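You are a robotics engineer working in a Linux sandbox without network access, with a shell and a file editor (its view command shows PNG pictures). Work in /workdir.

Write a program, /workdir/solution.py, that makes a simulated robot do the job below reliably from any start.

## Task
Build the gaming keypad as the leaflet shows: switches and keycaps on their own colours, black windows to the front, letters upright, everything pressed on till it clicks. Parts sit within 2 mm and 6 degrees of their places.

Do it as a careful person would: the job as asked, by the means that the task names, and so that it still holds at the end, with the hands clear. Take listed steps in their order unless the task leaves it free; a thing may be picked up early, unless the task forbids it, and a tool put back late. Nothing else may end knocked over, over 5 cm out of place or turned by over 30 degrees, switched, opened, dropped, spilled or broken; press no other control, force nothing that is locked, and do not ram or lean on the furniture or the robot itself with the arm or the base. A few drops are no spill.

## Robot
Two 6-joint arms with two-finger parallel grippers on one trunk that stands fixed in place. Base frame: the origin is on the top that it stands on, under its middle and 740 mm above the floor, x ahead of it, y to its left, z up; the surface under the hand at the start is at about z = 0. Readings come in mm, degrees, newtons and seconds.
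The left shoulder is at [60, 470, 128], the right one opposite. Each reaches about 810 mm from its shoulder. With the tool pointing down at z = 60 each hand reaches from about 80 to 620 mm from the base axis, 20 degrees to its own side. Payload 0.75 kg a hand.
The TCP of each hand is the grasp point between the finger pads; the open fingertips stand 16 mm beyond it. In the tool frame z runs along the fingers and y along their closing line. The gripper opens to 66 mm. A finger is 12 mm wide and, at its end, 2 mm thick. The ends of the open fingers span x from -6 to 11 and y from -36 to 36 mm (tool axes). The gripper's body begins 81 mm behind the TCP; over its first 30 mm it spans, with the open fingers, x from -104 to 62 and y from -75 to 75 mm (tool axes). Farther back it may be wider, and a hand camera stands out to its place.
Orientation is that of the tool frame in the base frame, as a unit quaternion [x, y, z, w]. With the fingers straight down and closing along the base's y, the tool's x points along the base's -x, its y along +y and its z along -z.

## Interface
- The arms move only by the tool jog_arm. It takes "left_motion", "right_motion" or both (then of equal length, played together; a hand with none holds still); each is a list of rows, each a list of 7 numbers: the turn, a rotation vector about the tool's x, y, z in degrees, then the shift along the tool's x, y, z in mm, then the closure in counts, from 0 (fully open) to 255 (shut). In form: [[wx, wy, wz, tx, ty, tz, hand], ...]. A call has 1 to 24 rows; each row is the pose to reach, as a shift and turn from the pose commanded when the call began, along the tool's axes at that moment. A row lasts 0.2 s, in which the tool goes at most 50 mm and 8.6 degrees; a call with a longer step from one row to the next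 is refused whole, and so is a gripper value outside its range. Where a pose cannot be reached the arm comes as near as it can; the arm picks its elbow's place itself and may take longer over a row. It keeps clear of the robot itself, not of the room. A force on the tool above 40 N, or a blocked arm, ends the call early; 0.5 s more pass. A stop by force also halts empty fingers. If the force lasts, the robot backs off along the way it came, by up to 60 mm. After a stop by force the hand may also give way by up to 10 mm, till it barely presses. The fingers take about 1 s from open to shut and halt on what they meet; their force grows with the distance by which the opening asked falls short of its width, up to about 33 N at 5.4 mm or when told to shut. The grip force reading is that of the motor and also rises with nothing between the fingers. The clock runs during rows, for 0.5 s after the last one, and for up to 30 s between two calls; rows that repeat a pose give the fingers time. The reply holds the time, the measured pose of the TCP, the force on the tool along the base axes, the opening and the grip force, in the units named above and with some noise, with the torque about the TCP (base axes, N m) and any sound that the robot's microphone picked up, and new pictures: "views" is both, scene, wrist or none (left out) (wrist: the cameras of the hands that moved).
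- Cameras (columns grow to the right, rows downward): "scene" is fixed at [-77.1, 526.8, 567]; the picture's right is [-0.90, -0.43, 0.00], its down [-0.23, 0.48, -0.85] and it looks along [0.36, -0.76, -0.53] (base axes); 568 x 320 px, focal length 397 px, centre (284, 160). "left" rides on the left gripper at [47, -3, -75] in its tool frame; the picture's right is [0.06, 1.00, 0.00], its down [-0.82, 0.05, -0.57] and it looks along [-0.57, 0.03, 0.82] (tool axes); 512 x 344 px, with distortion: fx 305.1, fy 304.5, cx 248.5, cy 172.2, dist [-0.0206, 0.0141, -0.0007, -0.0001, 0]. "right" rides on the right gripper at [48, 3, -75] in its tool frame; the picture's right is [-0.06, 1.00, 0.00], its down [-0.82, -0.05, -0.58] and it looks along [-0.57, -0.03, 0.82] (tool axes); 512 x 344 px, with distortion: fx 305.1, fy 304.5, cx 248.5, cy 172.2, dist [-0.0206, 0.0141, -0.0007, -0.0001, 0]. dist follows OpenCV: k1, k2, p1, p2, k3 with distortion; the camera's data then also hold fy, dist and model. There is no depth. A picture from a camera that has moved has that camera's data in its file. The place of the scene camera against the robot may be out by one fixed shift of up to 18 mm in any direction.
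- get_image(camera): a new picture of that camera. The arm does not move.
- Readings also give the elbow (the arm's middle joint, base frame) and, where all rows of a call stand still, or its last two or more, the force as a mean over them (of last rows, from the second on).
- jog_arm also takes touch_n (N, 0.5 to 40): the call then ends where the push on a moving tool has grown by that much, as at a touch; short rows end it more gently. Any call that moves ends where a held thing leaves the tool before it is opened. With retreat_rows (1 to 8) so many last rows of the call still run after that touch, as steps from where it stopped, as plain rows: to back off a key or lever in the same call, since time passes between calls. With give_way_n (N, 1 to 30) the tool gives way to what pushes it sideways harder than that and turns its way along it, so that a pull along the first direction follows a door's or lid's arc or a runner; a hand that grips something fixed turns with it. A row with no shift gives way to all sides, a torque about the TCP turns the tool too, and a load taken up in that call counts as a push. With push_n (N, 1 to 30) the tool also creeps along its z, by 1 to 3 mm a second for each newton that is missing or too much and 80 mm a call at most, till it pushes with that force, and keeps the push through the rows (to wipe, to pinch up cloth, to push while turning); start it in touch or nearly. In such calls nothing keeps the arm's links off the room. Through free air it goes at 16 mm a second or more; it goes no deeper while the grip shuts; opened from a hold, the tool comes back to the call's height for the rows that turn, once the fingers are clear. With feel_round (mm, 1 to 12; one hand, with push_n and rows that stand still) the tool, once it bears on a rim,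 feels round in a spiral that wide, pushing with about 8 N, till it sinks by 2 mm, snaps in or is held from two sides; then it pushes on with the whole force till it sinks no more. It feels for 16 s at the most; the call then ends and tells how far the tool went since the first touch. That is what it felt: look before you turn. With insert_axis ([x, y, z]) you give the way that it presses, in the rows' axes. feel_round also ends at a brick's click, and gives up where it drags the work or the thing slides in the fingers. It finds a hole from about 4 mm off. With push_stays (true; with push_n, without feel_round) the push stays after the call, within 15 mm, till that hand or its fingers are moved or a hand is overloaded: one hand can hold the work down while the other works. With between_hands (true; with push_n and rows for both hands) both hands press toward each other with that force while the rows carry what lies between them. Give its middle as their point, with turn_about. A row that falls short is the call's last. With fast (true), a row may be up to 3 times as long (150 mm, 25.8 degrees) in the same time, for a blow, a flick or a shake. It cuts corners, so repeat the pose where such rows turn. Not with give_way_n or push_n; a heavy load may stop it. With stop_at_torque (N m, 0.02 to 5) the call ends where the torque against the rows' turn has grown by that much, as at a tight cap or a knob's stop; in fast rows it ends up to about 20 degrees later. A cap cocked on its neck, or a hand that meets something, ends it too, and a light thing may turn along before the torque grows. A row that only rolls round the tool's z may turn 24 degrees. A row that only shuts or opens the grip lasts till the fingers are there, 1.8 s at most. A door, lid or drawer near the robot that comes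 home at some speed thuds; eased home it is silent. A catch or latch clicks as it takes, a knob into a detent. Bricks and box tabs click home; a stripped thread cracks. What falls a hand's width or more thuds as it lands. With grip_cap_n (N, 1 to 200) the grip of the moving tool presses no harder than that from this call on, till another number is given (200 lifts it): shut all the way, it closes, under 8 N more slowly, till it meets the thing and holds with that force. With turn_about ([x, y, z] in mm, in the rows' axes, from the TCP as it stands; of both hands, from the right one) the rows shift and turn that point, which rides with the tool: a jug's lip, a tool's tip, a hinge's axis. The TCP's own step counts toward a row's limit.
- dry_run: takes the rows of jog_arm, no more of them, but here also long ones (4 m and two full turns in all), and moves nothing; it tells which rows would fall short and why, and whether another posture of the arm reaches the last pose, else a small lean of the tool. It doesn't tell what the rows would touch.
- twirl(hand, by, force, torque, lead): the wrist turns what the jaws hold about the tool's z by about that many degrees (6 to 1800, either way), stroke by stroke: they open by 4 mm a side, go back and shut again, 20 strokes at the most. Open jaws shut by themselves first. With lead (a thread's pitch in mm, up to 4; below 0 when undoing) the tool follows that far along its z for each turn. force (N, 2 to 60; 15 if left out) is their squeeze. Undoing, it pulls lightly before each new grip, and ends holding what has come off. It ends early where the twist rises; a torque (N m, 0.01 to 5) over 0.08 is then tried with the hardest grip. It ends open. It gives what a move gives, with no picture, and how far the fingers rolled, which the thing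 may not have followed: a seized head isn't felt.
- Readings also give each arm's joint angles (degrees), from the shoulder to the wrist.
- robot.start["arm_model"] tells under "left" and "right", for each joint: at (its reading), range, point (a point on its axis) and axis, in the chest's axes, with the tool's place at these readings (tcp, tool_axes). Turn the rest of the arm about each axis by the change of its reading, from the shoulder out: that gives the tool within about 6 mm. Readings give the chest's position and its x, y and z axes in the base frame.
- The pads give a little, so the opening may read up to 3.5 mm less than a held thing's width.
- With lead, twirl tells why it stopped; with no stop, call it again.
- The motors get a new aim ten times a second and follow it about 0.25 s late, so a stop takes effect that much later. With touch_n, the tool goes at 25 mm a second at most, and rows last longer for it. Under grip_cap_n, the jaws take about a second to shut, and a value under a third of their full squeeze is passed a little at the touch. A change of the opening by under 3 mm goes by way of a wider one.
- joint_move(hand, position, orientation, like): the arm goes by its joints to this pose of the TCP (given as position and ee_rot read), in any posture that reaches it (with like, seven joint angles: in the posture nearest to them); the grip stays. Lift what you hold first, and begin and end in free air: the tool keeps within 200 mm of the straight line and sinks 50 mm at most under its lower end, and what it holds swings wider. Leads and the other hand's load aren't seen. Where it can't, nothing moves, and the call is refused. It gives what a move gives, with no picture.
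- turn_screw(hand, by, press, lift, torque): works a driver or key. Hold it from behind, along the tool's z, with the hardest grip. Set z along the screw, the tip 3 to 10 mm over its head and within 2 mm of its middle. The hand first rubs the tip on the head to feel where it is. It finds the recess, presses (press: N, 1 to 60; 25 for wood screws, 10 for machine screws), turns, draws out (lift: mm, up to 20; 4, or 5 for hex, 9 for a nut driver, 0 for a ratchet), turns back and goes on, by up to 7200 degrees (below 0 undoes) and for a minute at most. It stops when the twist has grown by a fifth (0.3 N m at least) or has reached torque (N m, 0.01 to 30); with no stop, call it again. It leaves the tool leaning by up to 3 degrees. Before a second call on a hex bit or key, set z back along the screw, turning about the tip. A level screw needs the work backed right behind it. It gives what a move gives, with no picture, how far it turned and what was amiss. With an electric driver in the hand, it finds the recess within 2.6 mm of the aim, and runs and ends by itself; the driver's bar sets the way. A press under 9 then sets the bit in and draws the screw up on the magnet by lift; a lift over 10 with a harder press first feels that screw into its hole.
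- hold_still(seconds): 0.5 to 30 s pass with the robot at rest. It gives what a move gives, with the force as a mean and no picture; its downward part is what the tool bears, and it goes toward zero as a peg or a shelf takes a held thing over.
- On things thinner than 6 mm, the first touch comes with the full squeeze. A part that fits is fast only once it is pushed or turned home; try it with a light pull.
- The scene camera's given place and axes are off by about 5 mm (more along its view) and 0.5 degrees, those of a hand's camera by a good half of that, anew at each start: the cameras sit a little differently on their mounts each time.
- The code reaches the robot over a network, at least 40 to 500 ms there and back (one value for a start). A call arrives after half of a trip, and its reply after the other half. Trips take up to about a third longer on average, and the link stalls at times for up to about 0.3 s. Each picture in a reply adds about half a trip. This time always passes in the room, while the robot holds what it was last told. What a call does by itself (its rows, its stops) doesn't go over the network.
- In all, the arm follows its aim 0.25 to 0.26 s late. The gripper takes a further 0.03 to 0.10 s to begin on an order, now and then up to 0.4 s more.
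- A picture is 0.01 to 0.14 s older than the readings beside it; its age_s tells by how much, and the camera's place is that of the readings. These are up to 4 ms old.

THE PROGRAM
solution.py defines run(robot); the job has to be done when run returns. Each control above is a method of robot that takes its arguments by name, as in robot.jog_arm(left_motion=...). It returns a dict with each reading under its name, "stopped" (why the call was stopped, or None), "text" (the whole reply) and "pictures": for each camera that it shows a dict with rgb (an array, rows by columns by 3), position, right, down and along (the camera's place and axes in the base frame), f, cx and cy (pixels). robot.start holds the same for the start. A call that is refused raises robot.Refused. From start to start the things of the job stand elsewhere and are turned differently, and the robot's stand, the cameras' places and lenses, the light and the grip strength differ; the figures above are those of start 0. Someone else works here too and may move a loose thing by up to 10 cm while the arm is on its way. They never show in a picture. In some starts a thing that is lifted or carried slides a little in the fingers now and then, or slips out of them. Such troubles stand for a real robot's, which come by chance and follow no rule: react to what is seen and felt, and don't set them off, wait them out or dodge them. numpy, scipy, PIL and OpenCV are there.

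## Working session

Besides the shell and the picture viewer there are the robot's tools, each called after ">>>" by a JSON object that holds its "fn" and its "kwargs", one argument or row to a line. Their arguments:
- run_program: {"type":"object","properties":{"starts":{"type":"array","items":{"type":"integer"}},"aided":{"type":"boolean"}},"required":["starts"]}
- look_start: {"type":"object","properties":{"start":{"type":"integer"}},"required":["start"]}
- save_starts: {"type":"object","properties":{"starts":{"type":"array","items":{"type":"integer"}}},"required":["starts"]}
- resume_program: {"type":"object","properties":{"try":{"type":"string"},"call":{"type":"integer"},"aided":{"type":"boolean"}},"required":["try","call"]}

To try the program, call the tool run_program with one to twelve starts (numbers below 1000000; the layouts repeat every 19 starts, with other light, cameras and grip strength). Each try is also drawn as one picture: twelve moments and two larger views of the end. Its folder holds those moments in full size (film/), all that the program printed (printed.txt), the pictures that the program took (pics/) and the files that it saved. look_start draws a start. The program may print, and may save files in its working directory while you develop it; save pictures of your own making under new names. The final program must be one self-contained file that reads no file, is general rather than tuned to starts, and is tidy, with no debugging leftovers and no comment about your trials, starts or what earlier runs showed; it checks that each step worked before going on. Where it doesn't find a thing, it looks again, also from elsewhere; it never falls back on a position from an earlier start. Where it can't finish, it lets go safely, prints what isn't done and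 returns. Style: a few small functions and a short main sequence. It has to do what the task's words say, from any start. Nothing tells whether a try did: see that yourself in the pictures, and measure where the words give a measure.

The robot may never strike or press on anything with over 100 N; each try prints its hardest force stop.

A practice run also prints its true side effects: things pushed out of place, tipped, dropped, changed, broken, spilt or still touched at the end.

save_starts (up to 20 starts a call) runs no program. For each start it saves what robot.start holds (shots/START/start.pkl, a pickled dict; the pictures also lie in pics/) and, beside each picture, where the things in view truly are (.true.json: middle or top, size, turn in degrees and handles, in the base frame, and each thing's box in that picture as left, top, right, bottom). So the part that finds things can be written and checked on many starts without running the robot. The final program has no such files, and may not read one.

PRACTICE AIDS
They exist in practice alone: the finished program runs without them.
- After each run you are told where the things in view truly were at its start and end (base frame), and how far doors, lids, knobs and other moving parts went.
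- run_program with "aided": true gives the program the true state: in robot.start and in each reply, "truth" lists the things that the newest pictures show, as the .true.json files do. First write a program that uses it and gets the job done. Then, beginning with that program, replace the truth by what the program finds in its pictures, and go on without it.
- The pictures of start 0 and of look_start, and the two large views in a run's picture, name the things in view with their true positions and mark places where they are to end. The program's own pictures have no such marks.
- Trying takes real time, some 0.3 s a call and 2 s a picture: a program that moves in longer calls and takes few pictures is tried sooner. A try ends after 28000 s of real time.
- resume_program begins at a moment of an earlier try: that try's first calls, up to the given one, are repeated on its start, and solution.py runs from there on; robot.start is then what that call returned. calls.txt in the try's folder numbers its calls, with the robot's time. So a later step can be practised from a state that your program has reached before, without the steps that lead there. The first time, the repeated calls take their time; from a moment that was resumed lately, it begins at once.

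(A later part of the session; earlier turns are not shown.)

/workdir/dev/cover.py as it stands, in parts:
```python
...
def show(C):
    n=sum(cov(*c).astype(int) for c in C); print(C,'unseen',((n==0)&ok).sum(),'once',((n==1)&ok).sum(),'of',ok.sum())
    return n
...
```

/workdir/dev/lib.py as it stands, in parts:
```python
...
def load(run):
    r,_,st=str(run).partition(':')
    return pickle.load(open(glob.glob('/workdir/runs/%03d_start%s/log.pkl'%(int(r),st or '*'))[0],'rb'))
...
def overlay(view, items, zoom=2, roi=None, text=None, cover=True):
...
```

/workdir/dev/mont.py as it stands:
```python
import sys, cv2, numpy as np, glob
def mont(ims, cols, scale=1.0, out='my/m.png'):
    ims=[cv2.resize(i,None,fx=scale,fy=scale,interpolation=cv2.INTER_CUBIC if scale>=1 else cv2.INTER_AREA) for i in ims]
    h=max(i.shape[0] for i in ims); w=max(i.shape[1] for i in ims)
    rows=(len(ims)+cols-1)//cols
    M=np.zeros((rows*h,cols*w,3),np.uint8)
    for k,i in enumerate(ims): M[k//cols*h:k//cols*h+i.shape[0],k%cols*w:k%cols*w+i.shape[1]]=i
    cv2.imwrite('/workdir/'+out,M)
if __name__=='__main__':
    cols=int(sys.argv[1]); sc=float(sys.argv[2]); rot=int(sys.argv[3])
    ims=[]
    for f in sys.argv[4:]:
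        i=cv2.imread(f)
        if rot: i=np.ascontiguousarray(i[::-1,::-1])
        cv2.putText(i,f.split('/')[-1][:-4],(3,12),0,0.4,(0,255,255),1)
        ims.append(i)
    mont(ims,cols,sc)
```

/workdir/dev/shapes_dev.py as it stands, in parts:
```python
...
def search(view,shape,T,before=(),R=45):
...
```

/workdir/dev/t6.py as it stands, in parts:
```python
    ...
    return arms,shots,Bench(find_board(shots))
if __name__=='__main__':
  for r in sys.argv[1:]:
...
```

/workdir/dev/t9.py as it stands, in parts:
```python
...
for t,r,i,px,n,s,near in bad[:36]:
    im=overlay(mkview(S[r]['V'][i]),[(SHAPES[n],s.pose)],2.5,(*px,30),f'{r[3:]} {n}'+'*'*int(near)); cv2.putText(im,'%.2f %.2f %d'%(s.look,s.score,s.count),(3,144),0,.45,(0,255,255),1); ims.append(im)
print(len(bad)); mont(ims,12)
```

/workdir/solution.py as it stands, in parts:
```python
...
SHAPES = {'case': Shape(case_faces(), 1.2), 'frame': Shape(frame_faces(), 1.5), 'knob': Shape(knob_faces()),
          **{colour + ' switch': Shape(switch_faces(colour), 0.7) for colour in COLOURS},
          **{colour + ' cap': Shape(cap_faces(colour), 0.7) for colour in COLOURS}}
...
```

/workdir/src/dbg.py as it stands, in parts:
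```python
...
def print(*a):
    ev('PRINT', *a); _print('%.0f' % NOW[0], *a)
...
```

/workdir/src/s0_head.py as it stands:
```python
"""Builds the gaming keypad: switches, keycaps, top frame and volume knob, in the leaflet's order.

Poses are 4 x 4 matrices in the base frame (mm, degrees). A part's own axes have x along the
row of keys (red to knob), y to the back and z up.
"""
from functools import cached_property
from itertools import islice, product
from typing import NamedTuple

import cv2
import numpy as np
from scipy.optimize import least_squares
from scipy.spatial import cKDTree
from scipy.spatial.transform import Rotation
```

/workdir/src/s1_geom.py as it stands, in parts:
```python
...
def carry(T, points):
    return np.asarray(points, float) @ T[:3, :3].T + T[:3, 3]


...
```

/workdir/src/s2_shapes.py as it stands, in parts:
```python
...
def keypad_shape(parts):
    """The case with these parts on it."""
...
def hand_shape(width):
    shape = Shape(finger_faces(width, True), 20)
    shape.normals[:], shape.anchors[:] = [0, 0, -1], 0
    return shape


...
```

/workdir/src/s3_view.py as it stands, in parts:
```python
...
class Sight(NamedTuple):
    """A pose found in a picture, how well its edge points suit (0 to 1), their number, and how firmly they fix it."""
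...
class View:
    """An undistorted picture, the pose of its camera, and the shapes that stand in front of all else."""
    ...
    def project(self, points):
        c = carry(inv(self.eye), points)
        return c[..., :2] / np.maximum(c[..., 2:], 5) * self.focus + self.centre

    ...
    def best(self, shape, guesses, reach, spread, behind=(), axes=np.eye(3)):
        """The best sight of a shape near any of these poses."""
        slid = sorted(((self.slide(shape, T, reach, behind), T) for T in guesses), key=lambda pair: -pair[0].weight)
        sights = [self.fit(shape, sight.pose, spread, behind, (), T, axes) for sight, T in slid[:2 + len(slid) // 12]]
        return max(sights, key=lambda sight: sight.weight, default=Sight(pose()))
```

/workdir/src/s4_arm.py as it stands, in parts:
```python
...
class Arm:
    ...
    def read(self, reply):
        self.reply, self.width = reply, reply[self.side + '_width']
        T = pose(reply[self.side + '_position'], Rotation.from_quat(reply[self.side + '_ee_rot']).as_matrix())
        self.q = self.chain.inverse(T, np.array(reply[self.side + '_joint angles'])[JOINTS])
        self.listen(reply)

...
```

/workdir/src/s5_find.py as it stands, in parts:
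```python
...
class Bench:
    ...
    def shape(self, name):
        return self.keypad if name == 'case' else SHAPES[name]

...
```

```bash
cd /workdir; dev/build.sh s0_head.py s1_geom.py s2_shapes.py s3_view.py s4_arm.py s5_find.py s6_plan.py s7_act.py dbg.py; cat > dev/b.sh <<'E'
#!/bin/bash
/workdir/dev/build.sh s0_head.py s1_geom.py s2_shapes.py s3_view.py s4_arm.py s5_find.py s6_plan.py s7_act.py "$@"
E
chmod +x dev/b.sh
```

```text
built
```

>>> {"fn": "run_program", "kwargs": {
  "starts": [1]
}}

```text
start 1: the program ran to its end; ended at 2987 s after 1169 calls; force stops 0; side effects: none; picture: runs/016_start1/film.png
truly, at the start (base frame, mm): keypad case middle [107.0, 77.0, 17.0], turned -104.0 degrees; red key switch middle [225.0, 300.0, 14.0], turned -90.0 degrees; yellow key switch middle [286.0, 282.0, 14.0], turned -78.0 degrees; green key switch middle [225.0, 210.0, 14.0], turned -90.0 degrees; blue key switch middle [272.0, 232.0, 14.0], turned -90.0 degrees; white key switch middle [225.0, 255.0, 14.0], turned -90.0 degrees; red keycap middle [272.0, -32.0, 11.0], turned -90.0 degrees; yellow keycap middle [225.0, -10.0, 11.0], turned -90.0 degrees; green keycap middle [272.0, -77.0, 11.0], turned -90.0 degrees; blue keycap middle [225.0, -100.0, 11.0], turned -90.0 degrees; white keycap middle [225.0, -55.0, 11.0], turned -90.0 degrees; keypad top frame middle [324.0, 100.0, 17.0], turned -90.0 degrees; volume knob middle [270.0, -178.0, 8.0], turned 50.0 degrees; small beige work board middle [280.0, 100.0, 7.0], turned -90.0 degrees; keypad leaflet middle [517.0, 79.0, 133.0], turned -90.0 degrees; blue plug middle [229.0, -406.0, 6.0], turned 90.0 degrees
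truly, at the end (base frame, mm): keypad case middle [128.0, -9.0, 17.0], turned -91.0 degrees; red keycap middle [129.0, 41.0, 28.0], turned -90.0 degrees; yellow keycap middle [128.0, 22.0, 28.0], turned -91.0 degrees; green keycap middle [128.0, 3.0, 29.0], turned -92.0 degrees; blue keycap middle [128.0, -16.0, 29.0], turned -92.0 degrees; white keycap middle [128.0, -35.0, 28.0], turned -91.0 degrees; keypad top frame middle [128.0, -9.0, 20.0], turned -90.0 degrees; volume knob middle [270.0, -178.0, 8.0], turned 50.0 degrees; blue plug middle [229.0, -406.0, 6.0], turned 90.0 degrees; blue plug middle [229.0, -446.0, 6.0], turned 90.0 degrees; yellow plug middle [229.0, -482.0, 6.0], turned 90.0 degrees; blue power lead middle [371.0, -426.0, 3.0]; yellow plug middle [229.0, -522.0, 6.0], turned 90.0 degrees; red t-shirt middle [463.0, 463.0, 44.0]; small beige work board middle [280.0, 100.0, 7.0], turned -90.0 degrees; modular power supply middle [310.0, -605.0, 76.0], turned -90.0 degrees
547 blue switch: the blue switch does not click
612 blue switch: the blue switch sits badly in the fingers
700 blue switch: the blue switch sits badly in the fingers
735 blue switch: the blue switch sits badly in the fingers
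834 blue switch: the blue switch sits badly in the fingers
994 blue switch: the blue switch does not click
1148 blue switch: the blue switch does not click
1258 blue switch: the blue switch does not click
1469 blue switch: the blue switch does not click
1664 blue switch: the blue switch does not click
1789 blue switch: the blue switch does not click
1908 white switch: the white switch is not where it was seen
1953 white switch: the white switch is not where it was seen
1992 white switch: the white switch is not where it was seen
2072 white switch: the white switch looks different each time
2110 white switch: the white switch is not where it was seen
2131 white switch: the white switch is not where it was seen
2171 white switch: the white switch is not where it was seen
2725 knob: the knob is not where it was seen
2787 knob: the knob looks different each time
2846 knob: the knob looks different each time
2866 knob: the knob is not where it was seen
2910 knob: the knob is not where it was seen
2942 knob: the knob is not where it was seen
2976 knob: no hand can reach the knob
2981 knob: no hand can reach the knob
2981 knob: no hand can reach the knob
2981 knob: no hand can reach the knob
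2981 knob: no hand can reach the knob
2981 knob: no hand can reach the knob
2981 knob: no hand can reach the knob
2981 knob: no hand can reach the knob
2981 knob: no hand can reach the knob
2981 knob: no hand can reach the knob
2987 not done: knob
t 2987 cpu 555 shots 258 calls 913
```

View /workdir/runs/016_start1/film.png

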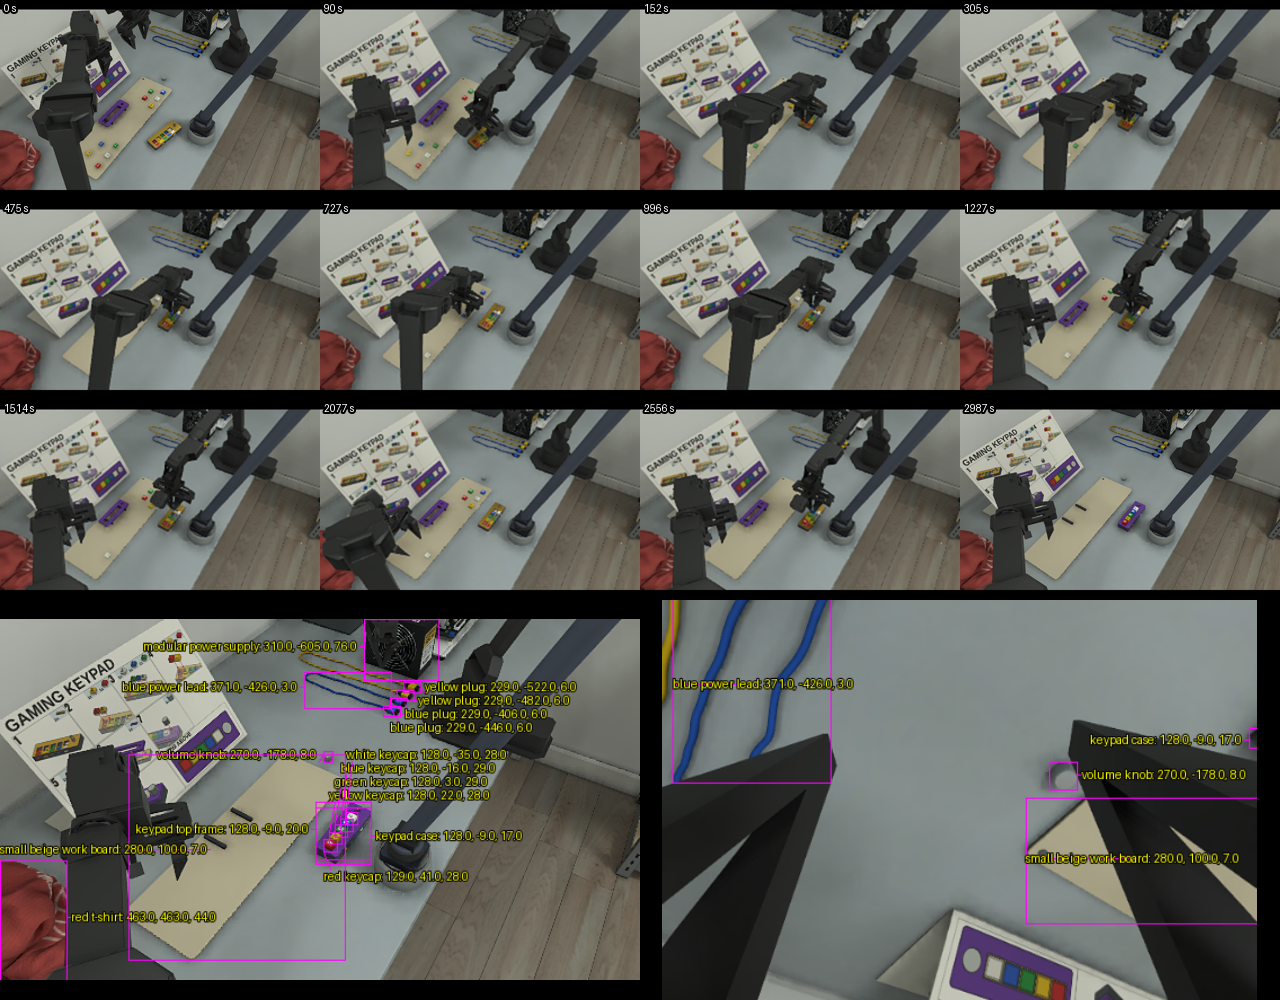

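```bash
cd /workdir; sed -n 1,110p runs/016_start1/events.txt | cut -c1-150
```

```text
   5.0 #0 call 3 left [160.3 90.3 195.9 y-0.0 t1.1] w 66.0
   8.0 #1 call 5 left [158.4 278.3 190.5 y-0.3 t1.0] w 66.0
  15.5 #2 call 8 left [288.9 280.3 192.2 y179.9 t0.6] w 66.0
  18.5 #3 call 10 left [291.0 91.5 191.8 y179.9 t0.4] w 66.0
  27.5 #4 call 13 right [160.0 -9.7 194.0 y0.3 t1.0] w 65.9
  30.5 #5 call 15 right [158.5 -198.6 192.3 y0.1 t1.0] w 65.9
  38.0 #6 call 18 right [289.5 -201.7 192.6 y179.8 t0.6] w 65.9
  41.0 #7 call 20 right [289.9 -9.3 190.0 y179.8 t0.3] w 65.9
  41.0     fit frame [314.9 99.0 14.9 y-89.7 t0.7] 0.85/404 
  41.0     fit frame [313.4 95.8 14.6 y-90.5 t1.6] 0.65/31 [-1.5 -3.2 -0.2  0.7  0.5 -0.8]
  41.0     fit frame [315.0 99.8 14.9 y-90.3 t0.8] 0.84/47 [ 0.1  0.8  0.1  0.  -1.1 -0.6]
  41.0     fit case [97.0 76.9 15.3 y-103.4 t1.6] 0.67/1027 
  41.0     fit frame [314.7 99.7 14.0 y-90.2 t0.8] 0.90/101 [-0.1  0.7 -0.8 -0.2  0.1 -0.5]
  41.0     fit frame [316.0 99.2 13.8 y-90.0 t0.3] 0.80/147 
  41.0     fit case [95.5 78.3 12.3 y-105.4 t1.4] 0.66/733 
  41.0     fit frame [314.2 99.7 10.8 y-90.1 t2.1] 0.68/128 
  41.0 board [271.5 99.5 0.0 y-90.2 t0.0] [array([ 0.4, -0.4,  0.3, -0.9,  2.5, -1.4]), array([-0.1, -0.3,  0.3, -0.7,  4.1, -0.2])]
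  41.0     frame [314.9 99.0 14.9 y-89.7 t0.7] 1.11
  41.0     red switch [216.1 299.2 13.3 y-92.4 t7.5] 1.26
  41.0     white switch [216.6 252.7 12.4 y-92.3 t6.2] 1.12
  41.0     yellow switch [279.4 280.3 10.2 y10.7 t4.8] 1.17
  41.0     green switch [214.9 208.6 9.0 y-88.0 t7.5] 1.19
  41.0     blue switch [262.7 230.8 9.4 y-89.2 t3.7] 1.25
  41.0     case [97.0 76.9 15.3 y-103.4 t1.6] 1.18
  41.0     blue cap [214.6 -102.2 5.4 y-89.6 t1.2] 1.30
  41.0     red cap [262.2 -33.1 6.3 y-90.7 t2.4] 1.34
  41.0     white cap [214.9 -56.5 7.8 y-90.6 t2.7] 1.25
  41.0     yellow cap [215.7 -11.8 6.9 y-89.7 t1.7] 1.22
  41.0     green cap [261.5 -77.9 5.4 y-89.4 t2.2] 1.31
  41.0     knob [258.6 -179.4 -4.8 y11.6 t5.2] 1.30
  41.0 ===== red switch
  41.0 grasp case right [97.9 79.9 22.7 y76.6 t1.6] cost 10 open 65
  76.2 #8 call 22 right [101.2 80.5 76.9 y76.4 t1.2] w 65.9
  76.2     fit case [97.3 77.8 16.1 y-104.2 t0.6] 0.82/593 
  76.2     rec white switch [31.2 280.9 4.1 y14.2 t1.1] look 0.71 score 0.14
  76.2     rec white cap [29.5 291.3 1.0 y-4.8 t2.0] look 0.73 score 0.15
  76.2     rec knob [30.6 284.8 0.8 y1.2 t1.8] look 0.70 score 0.17
  76.2     rec white cap [220.5 256.0 6.5 y167.6 t13.3] look 0.53 score 0.45
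  76.2     rec knob [214.2 251.9 5.0 y6.1 t3.7] look 0.62 score 0.43
  76.2     rec green switch [218.4 212.6 12.2 y-92.8 t4.1] look 0.93 score 0.78
  76.2     rec green cap [221.5 217.1 4.3 y-13.8 t11.3] look 0.81 score 0.41
  76.2 grasp case right [98.0 80.6 23.6 y75.8 t0.6] cost -5 open 65
  86.9   creep [-0.1 -0.6 -0.9] calls 2
  86.9 #9 call 25 right [98.7 80.6 24.5 y76.0 t0.6] w 65.9
  86.9     fit case [96.3 77.6 16.8 y-104.2 t0.3] 0.71/640 [-1.  -0.2  0.7 -0.3 -0.1  0. ]
  89.5   grip 0.0 47.8
  91.6 #10 call 28 right [98.0 75.5 33.4 y76.1 t1.7] w 47.8
  91.6     fit case [97.4 72.3 27.3 y-104.1 t1.0] 0.69/618 [ 0.1  0.5  1.6  0.8  0.  -0. ]
  91.6     held [-0.1 -0.1 -1.4  0.3 -0.6  0.2]
  91.6 shelf case [120.0 -10.0 16.0 y-90.2 t0.0]
 100.9   bear 0 [-0.7, -2.0, -5.4] 
 102.2   grip 58.9 59.2
 104.3 grasp red switch left [216.0 296.2 31.1 y-92.4 t0.0] cost -12 open 33
 111.9 #11 call 36 left [216.4 292.9 64.8 y-92.9 t0.7] w 66.0
 111.9     fit case [119.7 -17.2 16.9 y-89.1 t0.6] 0.81/36 [ 0.9 -3.4  0.4  0.2  0.2  0.8]
 111.9     fit frame [316.5 97.0 13.3 y-89.1 t2.2] 0.66/169 
 111.9     rec green switch [215.9 207.3 11.1 y-89.6 t1.5] look 0.89 score 0.56
 111.9     rec green cap [217.5 204.8 4.8 y-88.0 t6.0] look 0.85 score 0.32
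 111.9     rec white switch [215.8 255.4 10.7 y-89.7 t3.1] look 0.51 score 0.60
 111.9     rec white cap [214.7 253.0 6.5 y89.1 t3.5] look 0.63 score 0.41
 111.9     rec red switch [216.3 297.8 9.4 y-89.3 t2.9] look 0.89 score 0.77
 111.9     rec red cap [216.4 298.3 0.4 y-179.5 t13.3] look 0.79 score 0.37
 111.9     rec blue switch [263.7 229.9 12.0 y-90.3 t1.2] look 0.90 score 0.72
 111.9     rec blue cap [266.8 225.5 2.6 y-169.0 t11.7] look 0.80 score 0.27
 111.9     rec white switch [283.8 130.0 11.0 y-4.0 t2.0] look 0.61 score 0.24
 111.9     rec knob [286.0 128.1 3.5 y4.9 t9.6] look 0.78 score 0.18
 111.9 grasp red switch left [216.3 294.8 27.2 y-89.3 t0.0] cost -17 open 33
 126.6   creep [ 0.1 -0.9  1.2] calls 3
 126.6 #12 call 40 left [215.4 295.0 26.1 y-89.5 t0.3] w 33.0
 126.6     fit red switch [215.7 298.4 11.0 y-90.0 t0.2] 0.65/229 [-0.6  0.5  1.6  0.2 -0.  -0.7]
 130.7   creep [-0.2  0.2  0.1] calls 1
 130.7 #13 call 42 left [215.9 295.1 28.7 y-90.0 t0.2] w 33.0
 130.7     fit red switch [215.9 299.4 12.3 y-90.6 t0.8] 0.65/211 [ 0.2  1.1  1.3  0.6 -0.  -0.6]
 132.6   grip 0.0 14.0
 134.6 #14 call 45 left [215.9 296.2 53.4 y-89.8 t0.5] w 14.0
 134.6     fit red switch [215.9 298.8 35.3 y-90.0 t1.3] 0.69/198 [ 0.  -1.8 -1.7 -2.5  0.2  0.5]
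 134.6     held [ 0.  -0.1  0.2  0.3  1.8  0.1]
 140.0 #15 call 47 left [122.8 34.3 63.6 y-89.5 t2.2] w 14.0
 140.0     fit red switch [123.2 38.8 47.6 y-88.8 t5.0] 0.61/192 [-0.   1.5  2.   4.8 -0.1  0.9]
 140.0     held [ 0.1 -0.1 -1.5  0.2 -3.1 -0.7]
 140.0     fit case [120.0 -15.7 16.3 y-90.0 t0.1] 0.71/527 [ 1.2 -1.8 -0.3  0.9  0.1 -0.1]
 140.0     rel [-4.4  3.2 31.2  1.1  4.7  1.2]
 155.6   creep [-0.4  0.2 -0.1] calls 4
 155.6 #16 call 52 left [120.1 30.9 40.8 y-91.2 t2.9] w 14.0
 155.6     fit red switch [120.3 34.4 25.0 y-90.1 t0.8] 0.62/187 [-0.   0.3  0.5  0.6  0.2  0.4]
 155.6     held [ 0.3 -0.2 -2.   0.3 -3.7 -1.1]
 155.6     fit case [119.8 -15.6 16.7 y-90.0 t0.1] 0.65/550 [-0.2  0.1  0.4 -0.1 -0.  -0. ]
 155.6     rel [ 0.1  0.4  8.3  0.   0.8 -0. ]
 159.5   bear 5.0 [-1.2, 0.8, 2.4] [-1.3  0.3  2.5]
 161.0 ! left None snap
 161.0   bear 9.0 [-1.4, -2.4, 6.0] [-1.4 -0.1  1.3]
 162.3   bear 0 [-0.6, -0.8, 0.3] [-1.4  0.1  1.4]
 163.9   grip 25.0 25.1
 166.0 ===== yellow switch
 166.0 grasp yellow switch left [282.4 280.8 28.0 y10.7 t0.0] cost -9 open 33
 172.5 #17 call 61 left [280.1 280.4 60.4 y11.6 t1.1] w 65.9
 172.5     rec white switch [269.6 348.5 6.1 y179.8 t1.4] look 0.67 score 0.22
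 172.5     rec blue cap [262.8 231.4 3.7 y-87.5 t11.6] look 0.56 score 0.41
 172.5     rec yellow switch [279.3 282.3 7.4 y-78.4 t5.9] look 0.87 score 0.62
 172.5     rec white switch [335.7 285.1 10.9 y-87.5 t2.6] look 0.70 score 0.19
 172.5     rec white cap [336.2 274.8 5.1 y-8.7 t10.0] look 0.76 score 0.19
 172.5     rec white switch [401.9 221.1 4.3 y100.4 t9.5] look 0.61 score 0.28
 172.5     rec knob [408.8 278.2 -1.5 y6.2 t10.6] look 0.63 score 0.33
 172.5 grasp yellow switch left [279.9 279.3 25.2 y-78.4 t0.0] cost -5 open 33
 181.9 #18 call 63 left [278.5 277.9 58.0 y-78.3 t0.7] w 65.9
 181.9     fit frame [316.3 98.7 10.7 y-88.4 t3.8] 0.68/244 
 181.9     rec blue switch [262.3 226.0 6.7 y-89.2 t9.4] look 0.84 score 0.59
 181.9     rec blue cap [263.3 229.5 5.3 y-0.4 t8.5] look 0.80 score 0.29
 181.9     rec yellow switch [276.6 281.2 12.3 y-78.0 t1.7] look 0.88 score 0.69
 181.9     rec white switch [285.7 113.3 8.5 y-2.9 t3.4] look 0.73 score 0.26
```

```bash
cd /workdir; grep -v " rec " runs/016_start1/events.txt | awk '/===== blue switch/{f=1} f' | sed -n 1,100p | cut -c1-130
```

```text
 417.9 ===== blue switch
 417.9 grasp blue switch left [263.7 227.8 30.6 y-89.5 t0.0] cost -11 open 33
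 423.0 #38 call 166 left [262.3 226.0 64.3 y-89.5 t1.2] w 66.0
 423.0     fit keypad [120.8 -12.2 20.2 y-90.6 t5.6] 0.71/208 
 423.0     fit frame [314.9 98.0 14.1 y-90.3 t0.9] 0.63/384 
 423.0 grasp blue switch left [263.1 227.3 27.8 y-89.8 t0.0] cost -15 open 33
 435.5   creep [-0.6 -0.5  0.3] calls 2
 435.5 #39 call 169 left [262.6 226.7 27.5 y-90.0 t0.5] w 33.2
 435.5     fit blue switch [262.9 230.4 11.2 y-90.3 t0.4] 0.60/217 [-0.1  0.1  1.3  0.3 -0.2 -0.5]
 439.7   creep [ 0.2  0.8 -0.1] calls 1
 439.7 #40 call 171 left [263.6 227.5 29.2 y-89.9 t0.5] w 33.2
 439.7     fit blue switch [262.7 230.6 11.5 y-90.1 t0.8] 0.62/228 [-0.2  0.2  0.2  0.4 -0.2  0.2]
 441.8   grip 0.0 13.9
 443.9 #41 call 174 left [261.9 227.7 53.6 y-89.8 t0.6] w 13.9
 443.9     fit blue switch [261.7 228.7 35.4 y-90.2 t1.6] 0.65/199 [-0.  -2.2 -0.5 -2.5  0.2 -0.2]
 443.9     held [-1.5 -0.1  0.3  0.3  2.   0.4]
 449.2 #42 call 176 left [120.8 -16.8 62.3 y-90.1 t3.0] w 13.9
 449.2     fit blue switch [121.3 -13.4 46.7 y-90.6 t6.0] 0.67/182 [ 0.   1.8  2.5  5.1 -0.7 -0. ]
 449.2     held [-1.1  0.  -1.9 -0.4 -3.1  0.5]
 449.2     fit keypad [118.3 -9.5 16.0 y-90.6 t0.6] 0.61/350 [-0.   0.2 -0.4 -0.2 -0.1  0. ]
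 449.2     rel [-3.2  3.3 30.6  1.2  5.9 -0.1]
 457.1   creep [ 0.5 -0.4 -0.1] calls 2
 457.1 #43 call 179 left [117.6 -17.9 40.0 y-90.1 t3.1] w 13.9
 457.1     fit blue switch [117.8 -16.0 24.1 y-90.1 t3.3] 0.63/181 [ 0.  -0.   0.   3.2 -0.   0.5]
 457.1     held [-2.1  0.  -1.9 -0.4 -6.3  0.1]
 457.1     fit keypad [118.5 -9.6 16.3 y-90.6 t0.3] 0.61/334 [ 0.2 -0.1  0.3  0.1  0.2 -0.1]
 457.1     rel [-0.7 -0.6  7.8  0.4  3.2  0.5]
 461.7   creep [ 0.3 -0.3  1.1] calls 1
 461.7 #44 call 181 left [118.0 -17.5 39.2 y-90.5 t6.2] w 13.9
 461.7     fit blue switch [118.1 -16.4 23.4 y-90.5 t1.1] 0.66/182 [ 0.   0.1  0.2 -1.  -0.2 -0. ]
 461.7     held [-1.6  0.  -2.1 -0.6 -5.2  0.1]
 461.7     fit keypad [118.5 -9.7 16.2 y-90.5 t0.5] 0.59/347 [-0.  -0.  -0.1 -0.  -0.2  0.1]
 461.7     rel [-0.3 -0.2  7.2 -0.  -0.9 -0. ]
 465.4   bear 5.0 [-0.2, 0.8, 2.1] [-1.   0.2  2.1]
 466.9   bear 9.0 [0.3, -0.4, 5.6] [-1.2 -0.2  1.6]
 468.3   bear 14.0 [-0.3, -1.5, 14.2] [-1.2 -0.3  1.5]
 469.8   bear 0 [0.9, -0.3, 1.2] [-1.3 -0.1  2. ]
 475.1   creep [-0.3  0.3 -0.4] calls 1
 475.1 #45 call 189 left [118.5 -18.4 40.3 y-90.4 t5.3] w 13.9
 475.1     fit blue switch [118.7 -17.1 24.4 y-90.1 t1.1] 0.65/184 [ 0.  -0.1 -0.1  0.2 -0.5  0.3]
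 475.1     held [-1.8  0.1 -1.9 -1.1 -5.5 -0.2]
 475.1     fit keypad [118.4 -9.7 16.3 y-90.6 t0.5] 0.59/335 [-0.1  0.   0.1  0.   0.  -0.1]
 475.1     rel [0.4 0.4 8.1 0.6 0.2 0.4]
 480.0   creep [ 0.4 -0.2 -0.5] calls 1
 480.0 #46 call 191 left [118.0 -17.4 40.7 y-91.2 t5.5] w 13.9
 480.0     fit blue switch [118.1 -16.4 24.6 y-90.9 t0.9] 0.63/181 [-0.  -0.1 -0.2  0.7  0.2  0.1]
 480.0     held [-2.1  0.1 -1.7 -0.9 -6.1 -0.3]
 480.0     fit keypad [118.5 -9.6 16.2 y-90.6 t0.5] 0.58/346 [ 0.1  0.1 -0.1 -0.1  0.   0. ]
 480.0     rel [-0.2 -0.3  8.4  0.2  0.7 -0.4]
 483.8   bear 7.5 [0.1, 0.3, 2.7] [-1.2 -0.3  1.6]
 485.3   bear 11.5 [-1.5, 0.7, 9.5] [-0.9 -0.3  1.3]
 486.8   bear 16.5 [-0.7, 0.6, 16.9] [-0.9 -0.4  1.2]
 488.5   bear 0 [0.2, 0.6, -0.1] [-0.8 -0.1  2.4]
 497.7   creep [-0.3 -0.3  0.9] calls 2
 497.7 #47 call 200 left [118.0 -18.8 39.4 y-90.6 t6.4] w 13.9
 497.7     fit blue switch [118.0 -17.9 23.4 y-90.6 t0.8] 0.66/182 [ 0.   0.   0.  -0.5 -0.  -0.3]
 497.7     held [-1.9  0.1 -1.8 -0.9 -5.6  0. ]
 497.7     fit keypad [118.3 -10.2 16.1 y-90.6 t0.6] 0.55/343 [-0.2 -0.6 -0.1  0.5 -0.  -0.1]
 497.7     rel [ 0.6 -0.1  7.4 -0.2 -1.1  0. ]
 501.6   bear 10.0 [0.5, 0.9, 10.7] [1.5 0.5 5. ]
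 503.1   bear 14.0 [0.3, 2.1, 14.6] [1.1 0.5 4.8]
 504.6   bear 19.0 [-0.8, 3.2, 19.2] [0.8 0.2 4.1]
 506.3   bear 0 [0.3, 1.6, 0.9] [0.2 0.6 4.7]
 511.5   creep [-0.  -0.2 -0.5] calls 1
 511.5 #48 call 208 left [117.9 -17.5 40.5 y-90.5 t5.2] w 13.9
 511.5     fit blue switch [117.9 -16.5 24.4 y-90.4 t1.1] 0.63/182 [-0.  -0.1 -0.  -1.3 -0.   0.1]
 511.5     held [-1.7  0.2 -1.7 -1.  -4.4 -0.1]
 511.5     fit keypad [118.4 -9.6 16.3 y-90.6 t0.4] 0.60/343 [ 0.1  0.5  0.2 -0.4  0.1  0. ]
 511.5     rel [-0.2 -0.4  8.2  0.2 -0.8  0.2]
 516.4   creep [-0.4  0.1 -0.5] calls 1
 516.4 #49 call 210 left [118.4 -17.4 40.8 y-90.8 t4.4] w 13.9
 516.4     fit blue switch [118.4 -16.2 24.8 y-90.8 t0.6] 0.64/183 [-0.  -0.  -0.  -0.1  0.  -0.1]
 516.4     held [-1.7  0.2 -1.7 -0.9 -4.3 -0.1]
 516.4     fit keypad [118.4 -9.6 16.3 y-90.6 t0.5] 0.60/339 [ 0.   0.  -0.   0.  -0.1 -0. ]
 516.4     rel [-0.4  0.2  8.5  0.1 -0.1 -0.2]
 520.8   bear 12.5 [0.2, 0.7, 12.2] [-0.7  0.2  1. ]
 522.2   bear 16.5 [0.9, -0.1, 17.8] [-0.7  0.2  1. ]
 523.7   bear 21.5 [-0.2, -1.1, 22.7] [-0.7  0.   1. ]
 525.6   bear 0 [0.5, -1.6, 1.7] [-0.8  0.1  1.2]
 535.2   creep [-0.5 -0.5 -0.5] calls 2
 535.2 #50 call 219 left [117.7 -18.3 40.9 y-90.7 t4.3] w 14.2
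 535.2     fit blue switch [117.8 -17.2 24.6 y-90.7 t0.6] 0.64/183 [ 0.  -0.1 -0.1 -0.1  0.1 -0.2]
 535.2     held [-1.8  0.1 -1.6 -0.9 -4.2  0.1]
 535.2     fit keypad [118.5 -9.9 16.3 y-90.6 t0.7] 0.56/338 [ 0.1 -0.3  0.1  0.2 -0.1 -0. ]
 535.2     rel [ 0.2 -0.5  8.3  0.  -0.3 -0.1]
 540.0   bear 15.0 [-0.1, 1.2, 14.7] [-0.6 -0.3  0.7]
 541.5   bear 19.0 [-0.4, -0.5, 20.6] [-0.6 -0.2  0.6]
 543.0   bear 24.0 [-0.8, 1.3, 25.1] [-0.6 -0.3  0.6]
 544.9   bear 0 [0.4, -0.1, 2.3] [-0.7 -0.   0.8]
 546.6 PRINT blue switch: the blue switch does not click
 548.5 shelf blue switch [210.0 50.0 10.0 y-90.2 t0.0]
 556.9   bear 0 [-0.4, 0.4, 0.2] [-66.2  91.6  -4.8]
 558.2   grip 25.2 25.6
 560.3 grasp blue switch left [210.8 45.3 30.6 y-89.8 t0.0] cost -15 open 33
 562.4 #51 call 233 left [211.6 46.0 62.6 y-89.5 t0.4] w 65.6
 562.4     fit keypad [119.1 -8.4 17.7 y-91.2 t1.2] 0.71/368 
 562.4     fit frame [316.2 98.4 14.3 y-90.1 t1.1] 0.76/59 
 562.4 grasp blue switch left [211.1 43.0 28.0 y-89.3 t0.0] cost -15 open 33
 576.8   creep [ 0.3 -0.6 -0.2] calls 2
 576.8 #52 call 236 left [210.5 43.2 28.2 y-89.2 t0.1] w 33.5
```

```bash
cd /workdir; cat > dev/show.py <<'E'
# usage: show.py run zoom radius name shot...   (overlay of logged fits, cropped round `name`)
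exec(open('/workdir/dev/lib.py').read())
def getview(s):
    p,q,w=s['shot']; return View(p,s['tool']@s['mount'],[(hand_shape(w),s['tool'])],s['gains'])
def shape_of(n,s): return keypad_shape(s['bench']['built']) if n=='keypad' else SHAPES[n]
if __name__=='__main__':
    D=load(sys.argv[1]); zoom=float(sys.argv[2]); r=int(sys.argv[3]); name=sys.argv[4].replace('_',' '); ims=[]
    for k in sys.argv[5:]:
        raw=k.endswith('r'); s=D['shots'][int(k.rstrip('r'))]; v=getview(s)
        fits=[(n,Sight(*t)) for n,t in s['fits']]
        mine=[f for n,f in fits if n==name]; best=max(mine,key=lambda f:f.trust) if mine else None
        items=[(shape_of(n,s),f.pose) for n,f in fits if n in('keypad','case','frame') and f.score>.4 and n!=name]+([(shape_of(name,s),best.pose)] if best else [])
        c=v.project(carry(best.pose,[0,0,4])) if best else (256,172)
        ims.append(overlay(v,[] if raw else items,zoom,(*c,r) if r else None,k+(' %.2f %.2f'%(best.look,best.score) if best else '')))
    mont(ims,max(1,int(1650//ims[0].shape[1])))
E
python3 dev/show.py 16 5 52 blue_switch 40r 41r 42r 40 41 42
```

```text
(no output)
```

View /workdir/my/m.png

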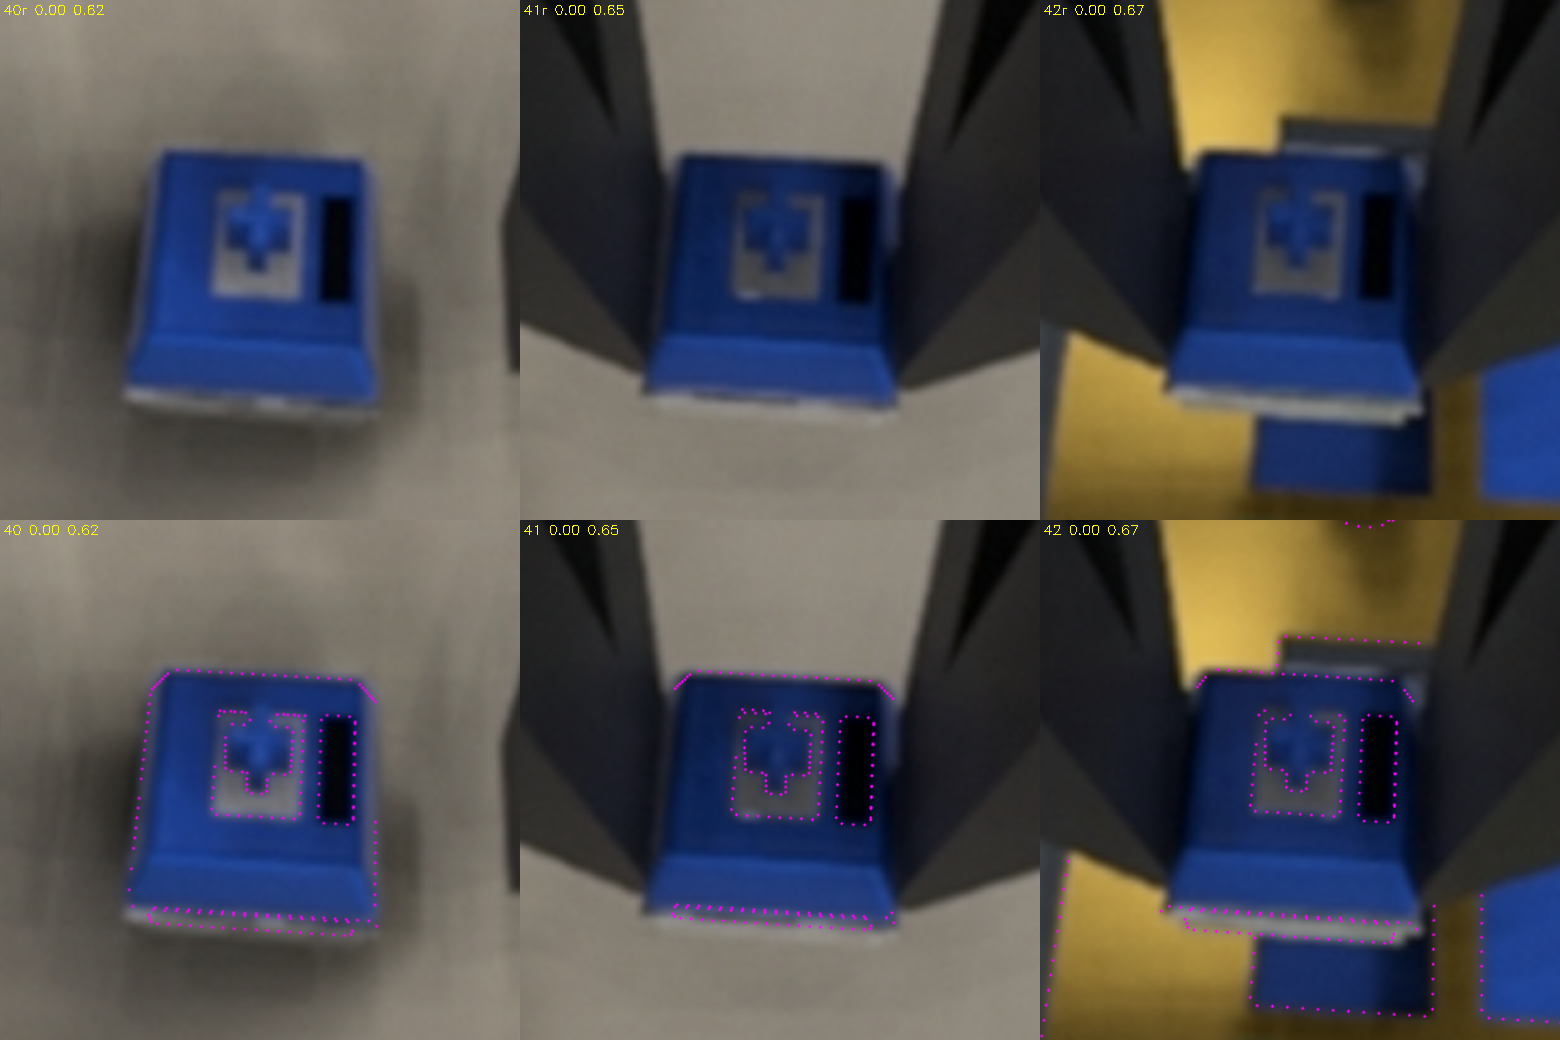

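```bash
cd /workdir; cat > dev/presses.py <<'E'
import sys,re,glob
for r in sys.argv[1:]:
  for f in sorted(glob.glob('/workdir/runs/%03d_start%s/events.txt'%(int(r.split(':')[0]),(r.split(':')+['*'])[1]))):
    print(f); name=''; row=None; held=rel=tool=''
    for l in open(f):
        t,b=l[:6],l[7:].strip()
        if b.startswith('====='): name=b[6:]
        if b.startswith('#'): tool=b.split()[0]+' '+b.split()[3][0]+' '+re.search(r't[\d.]+\]',b).group()[:-1]
        if b.startswith('held'): held=re.sub(' +',' ',b[5:])
        if b.startswith('rel'): rel=re.sub(' +',' ',b[4:])
        if b.startswith('!') and 'snap' in b: row=(row or [])+['SNAP']
        if b.startswith('bear') and b.count('[')==2:
            v=b.split('[')[2].rstrip(']').split()
            if b.split()[1]=='0':
                if row: print(name,tool,'held',held,'rel',rel,' '.join(row))
                row=None
            else: row=(row or [])+['%s:%s'%(b.split()[1],','.join(v))]
E
python3 dev/presses.py 16 | awk '!/^blue switch/ || NR%3==0 || /SNAP/' | cut -c1-200
```

```text
/workdir/runs/016_start1/events.txt
red switch #16 l t2.9 held [ 0.3 -0.2 -2. 0.3 -3.7 -1.1] rel [ 0.1 0.4 8.3 0. 0.8 -0. ] 5.0:-1.3,0.3,2.5 SNAP 9.0:-1.4,-0.1,1.3
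yellow switch #23 l t6.5 held [-0.6 0.2 -0.6 -1.6 -6.2 -0.9] rel [-0.4 -0. 8.1 -0.6 0.1 0.1] 5.0:-1.1,0.3,2. 9.0:-1.,0.2,1.6 14.0:-0.6,0.,0.9
yellow switch #24 l t6.2 held [-0.4 0.2 -0.6 -1.8 -5.6 -0.7] rel [ 0.6 0. 7.7 0.4 -0.5 -0.3] 7.5:1.7,0.4,5. 11.5:1.6,0.2,4.9 16.5:1.5,0.2,4.6
yellow switch #25 l t6.0 held [-0.3 0.2 -0.6 -2.1 -4.9 -0.8] rel [ 0.7 0.5 8.1 0.3 -0.8 0.1] 10.0:1.4,0.8,5.2 14.0:-1.1,0.4,1.3 19.0:-0.4,-0.2,0.6
yellow switch #28 l t6.6 held [-0.6 0.3 -0.8 -2.6 -6.7 -1. ] rel [-1.1 -0.4 8.1 0.1 0.5 0. ] SNAP 12.5:-0.8,-0.1,1.3 16.5:-0.6,-0.1,1.1 SNAP 21.5:-0.5,-0.1,0.8
green switch #33 l t2.3 held [-0.9 -0.2 0.2 0.6 1.5 0.2] rel [-0.6 -0.1 8.1 0.1 0.5 0.4] 5.0:0.1,-0.,1.8 9.0:0.4,-0.2,-0.8 14.0:0.2,-0.4,-2.1
green switch #37 l t4.6 held [-1.7 -0.2 -1.4 0.9 -6.3 -0.8] rel [-0.2 -0. 8.5 -0.4 1.7 0.3] 7.5:-0.7,0.3,0.7 11.5:-0.8,0.1,0.7 SNAP 16.5:-0.7,0.1,0.6
blue switch #44 l t6.2 held [-1.6 0. -2.1 -0.6 -5.2 0.1] rel [-0.3 -0.2 7.2 -0. -0.9 -0. ] 5.0:-1.,0.2,2.1 9.0:-1.2,-0.2,1.6 14.0:-1.2,-0.3,1.5
blue switch #49 l t4.4 held [-1.7 0.2 -1.7 -0.9 -4.3 -0.1] rel [-0.4 0.2 8.5 0.1 -0.1 -0.2] 12.5:-0.7,0.2,1. 16.5:-0.7,0.2,1. 21.5:-0.7,0.,1.
blue switch #64 l t5.1 held [ 0.1 -0.3 -3.5 2.5 -4.9 0.9] rel [ 0.1 0.2 7.9 -0.3 0.3 -0.5] 5.0:-1.,-0.2,2.9 9.0:-1.,-0.3,2.9 14.0:-1.1,-0.3,2.8
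blue switch #78 l t5.8 held [-0.3 -0.3 -3.3 2.3 -5.4 0.4] rel [-0.2 0.3 7.8 -0.8 -0.4 0. ] 7.5:-0.8,-0.1,3.1 11.5:-0.9,-0.2,3. 16.5:-0.9,-0.2,3.
blue switch #89 l t5.0 held [-0.3 -0. -3.7 0.9 -4.9 0.2] rel [ 0.7 0.5 8.1 0. -0.1 0.1] 10.0:1.5,0.2,5. 14.0:1.3,-0.,4.8 19.0:1.3,0.,4.6
blue switch #97 r t6.2 held [ 0.4 -0.1 -3.2 0.4 6.2 -0.4] rel [ 0.3 -0.1 8. 0.6 -1.4 -0.2] 5.0:0.7,0.1,2.3 9.0:0.7,0.1,2.3 14.0:0.7,-0.,2.2
blue switch #102 r t0.6 held [-0.5 -0. -2.7 -0.2 -0.8 -0.6] rel [-1.4 -0. 7.5 0.6 -0.1 -0.1] 12.5:-1.3,-0.2,0.4 16.5:-1.3,-0.3,0.3 21.5:-1.3,-0.4,0.3
blue switch #109 r t1.3 held [-0.1 0.2 -2.2 -1.2 -0.6 -0.6] rel [-0. 0.5 8. 0.4 -0.4 0. ] 7.5:-0.6,0.5,0.6 11.5:-0.6,0.4,0.5 16.5:-0.6,0.2,0.5
blue switch #112 r t1.7 held [-0.2 0.1 -2.3 -0.6 -0.7 -0.7] rel [-0.3 -0.5 7.7 -0.5 1. 0.5] 15.0:-1.,-0.4,0.9 19.0:-1.,-0.4,0.9 24.0:-1.,-0.5,0.9
blue switch #126 r t1.9 held [-0.4 0. -1.6 -0.7 -0.1 -0.1] rel [ 0.6 0.5 7.6 -0.2 0.1 0.1] 10.0:-0.4,0.2,0.2 14.0:-0.4,0.1,0.2 19.0:-0.4,0.,0.2
blue switch #136 r t0.7 held [-0.7 0.1 -2.1 -0.5 0.2 -0.3] rel [-0.1 0.6 8.2 0.2 -1. 0.3] 5.0:-0.3,0.4,2.8 9.0:-0.4,0.1,1.1 14.0:-0.4,-0.2,0.6
blue switch #141 r t1.8 held [-0.7 0.1 -2.1 -0.5 0.3 -0.6] rel [-0.3 0.2 8.7 0.8 -0.1 -0.3] 12.5:-0.5,-0.3,0.6 16.5:-0.4,-0.4,0.6 21.5:-0.5,-0.4,0.5
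blue switch #150 r t1.5 held [ 1.9 0. -1.1 -0.6 -1.5 -0.8] rel [ 0. -0.4 8.3 -0.5 -0.4 0.4] 7.5:-0.8,-0.3,1.5 11.5:-0.8,-0.3,-0.9 16.5:-0.8,-0.4,-1.
blue switch #153 r t0.8 held [ 1.9 0. -1. -0.4 -1.9 -1.2] rel [-0.1 -0. 7.4 0.3 0.1 0.1] 15.0:-0.8,-0.2,-0.9 19.0:-0.9,-0.2,-1. 24.0:-0.9,-0.4,-1.1
blue switch #160 r t2.4 held [-0. 0.1 -2.2 -0.7 -1.1 -1.1] rel [ 0.5 -0.1 7.9 0. -1.6 0.2] 5.0:-0.3,0.1,2.1 SNAP 9.0:-0.5,-0.4,0.6
white switch #192 l t6.3 held [-0.3 -0.1 3.5 0.5 6.7 0.2] rel [ 0.4 0.4 8.4 -0.3 -0.6 -0. ] 5.0:-0.5,0.1,2.3 9.0:-0.8,-0.2,2.1 14.0:-0.6,-0.7,1.7
white switch #194 l t7.2 held [-0.5 -0.4 2.5 1.2 7.7 -0. ] rel [-0.2 0.3 7.6 -0.5 -0.6 -0.2] 7.5:-0.1,0.3,1.5 11.5:-0.4,0.1,1.4 16.5:-0.2,0.,1.3
white switch #197 l t8.0 held [-0.6 -0.6 2.8 2. 7.9 0.2] rel [ 0.8 -0.4 8.2 -0.6 -0.3 0.1] 10.0:1.8,-0.1,-1.5 14.0:1.4,-0.4,-3. SNAP 19.0:0.9,-0.3,-3.8
red cap #203 l t0.8 held [-0.1 0. -1.6 -0.5 -2.1 -0.2] rel [ 0.1 0.5 10.4 -0.1 0.1 0.2] 5.0:-0.5,0.2,0.2 9.0:-0.3,-0.4,-2.1 SNAP 14.0:-0.3,-0.3,-2.7
yellow cap #208 l t1.5 held [-1.3 0.3 -2.1 -1.3 -0.6 0.5] rel [ 0.3 0.5 11.4 -0.2 -0.3 -0.4] 5.0:-0.2,0.5,2.3 SNAP 9.0:-0.4,-0.2,1.2
green cap #214 r t0.7 held [ 1.1 -0.1 -1. -0.4 -1.4 0.1] rel [-0.2 -0.3 12.2 0.3 0.1 0.1] SNAP
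blue cap #220 r t2.2 held [-0.1 -0.2 -2.7 0.8 0.2 -0.5] rel [-0.4 -0.1 11.7 0.1 -0.1 -0. ] SNAP 5.0:-0.1,-0.1,0.6
white cap #227 r t2.6 held [-0.4 -0.2 -1. 0.9 0.3 0.5] rel [-0. -0.3 9.9 0.3 0. -0. ] 5.0:0.6,-0.7,-0. 9.0:0.4,-0.7,-1. SNAP 14.0:-0.1,-1.1,-1.9
frame #233 l t2.6 held [-1.5 -0. -0.5 -0.2 0.4 -0.4] rel [-0. -0.1 20. -0.2 -0.5 0.4] 5.0:1.1,0.1,1.1 SNAP 9.0:1.2,-0.3,-3.2
```

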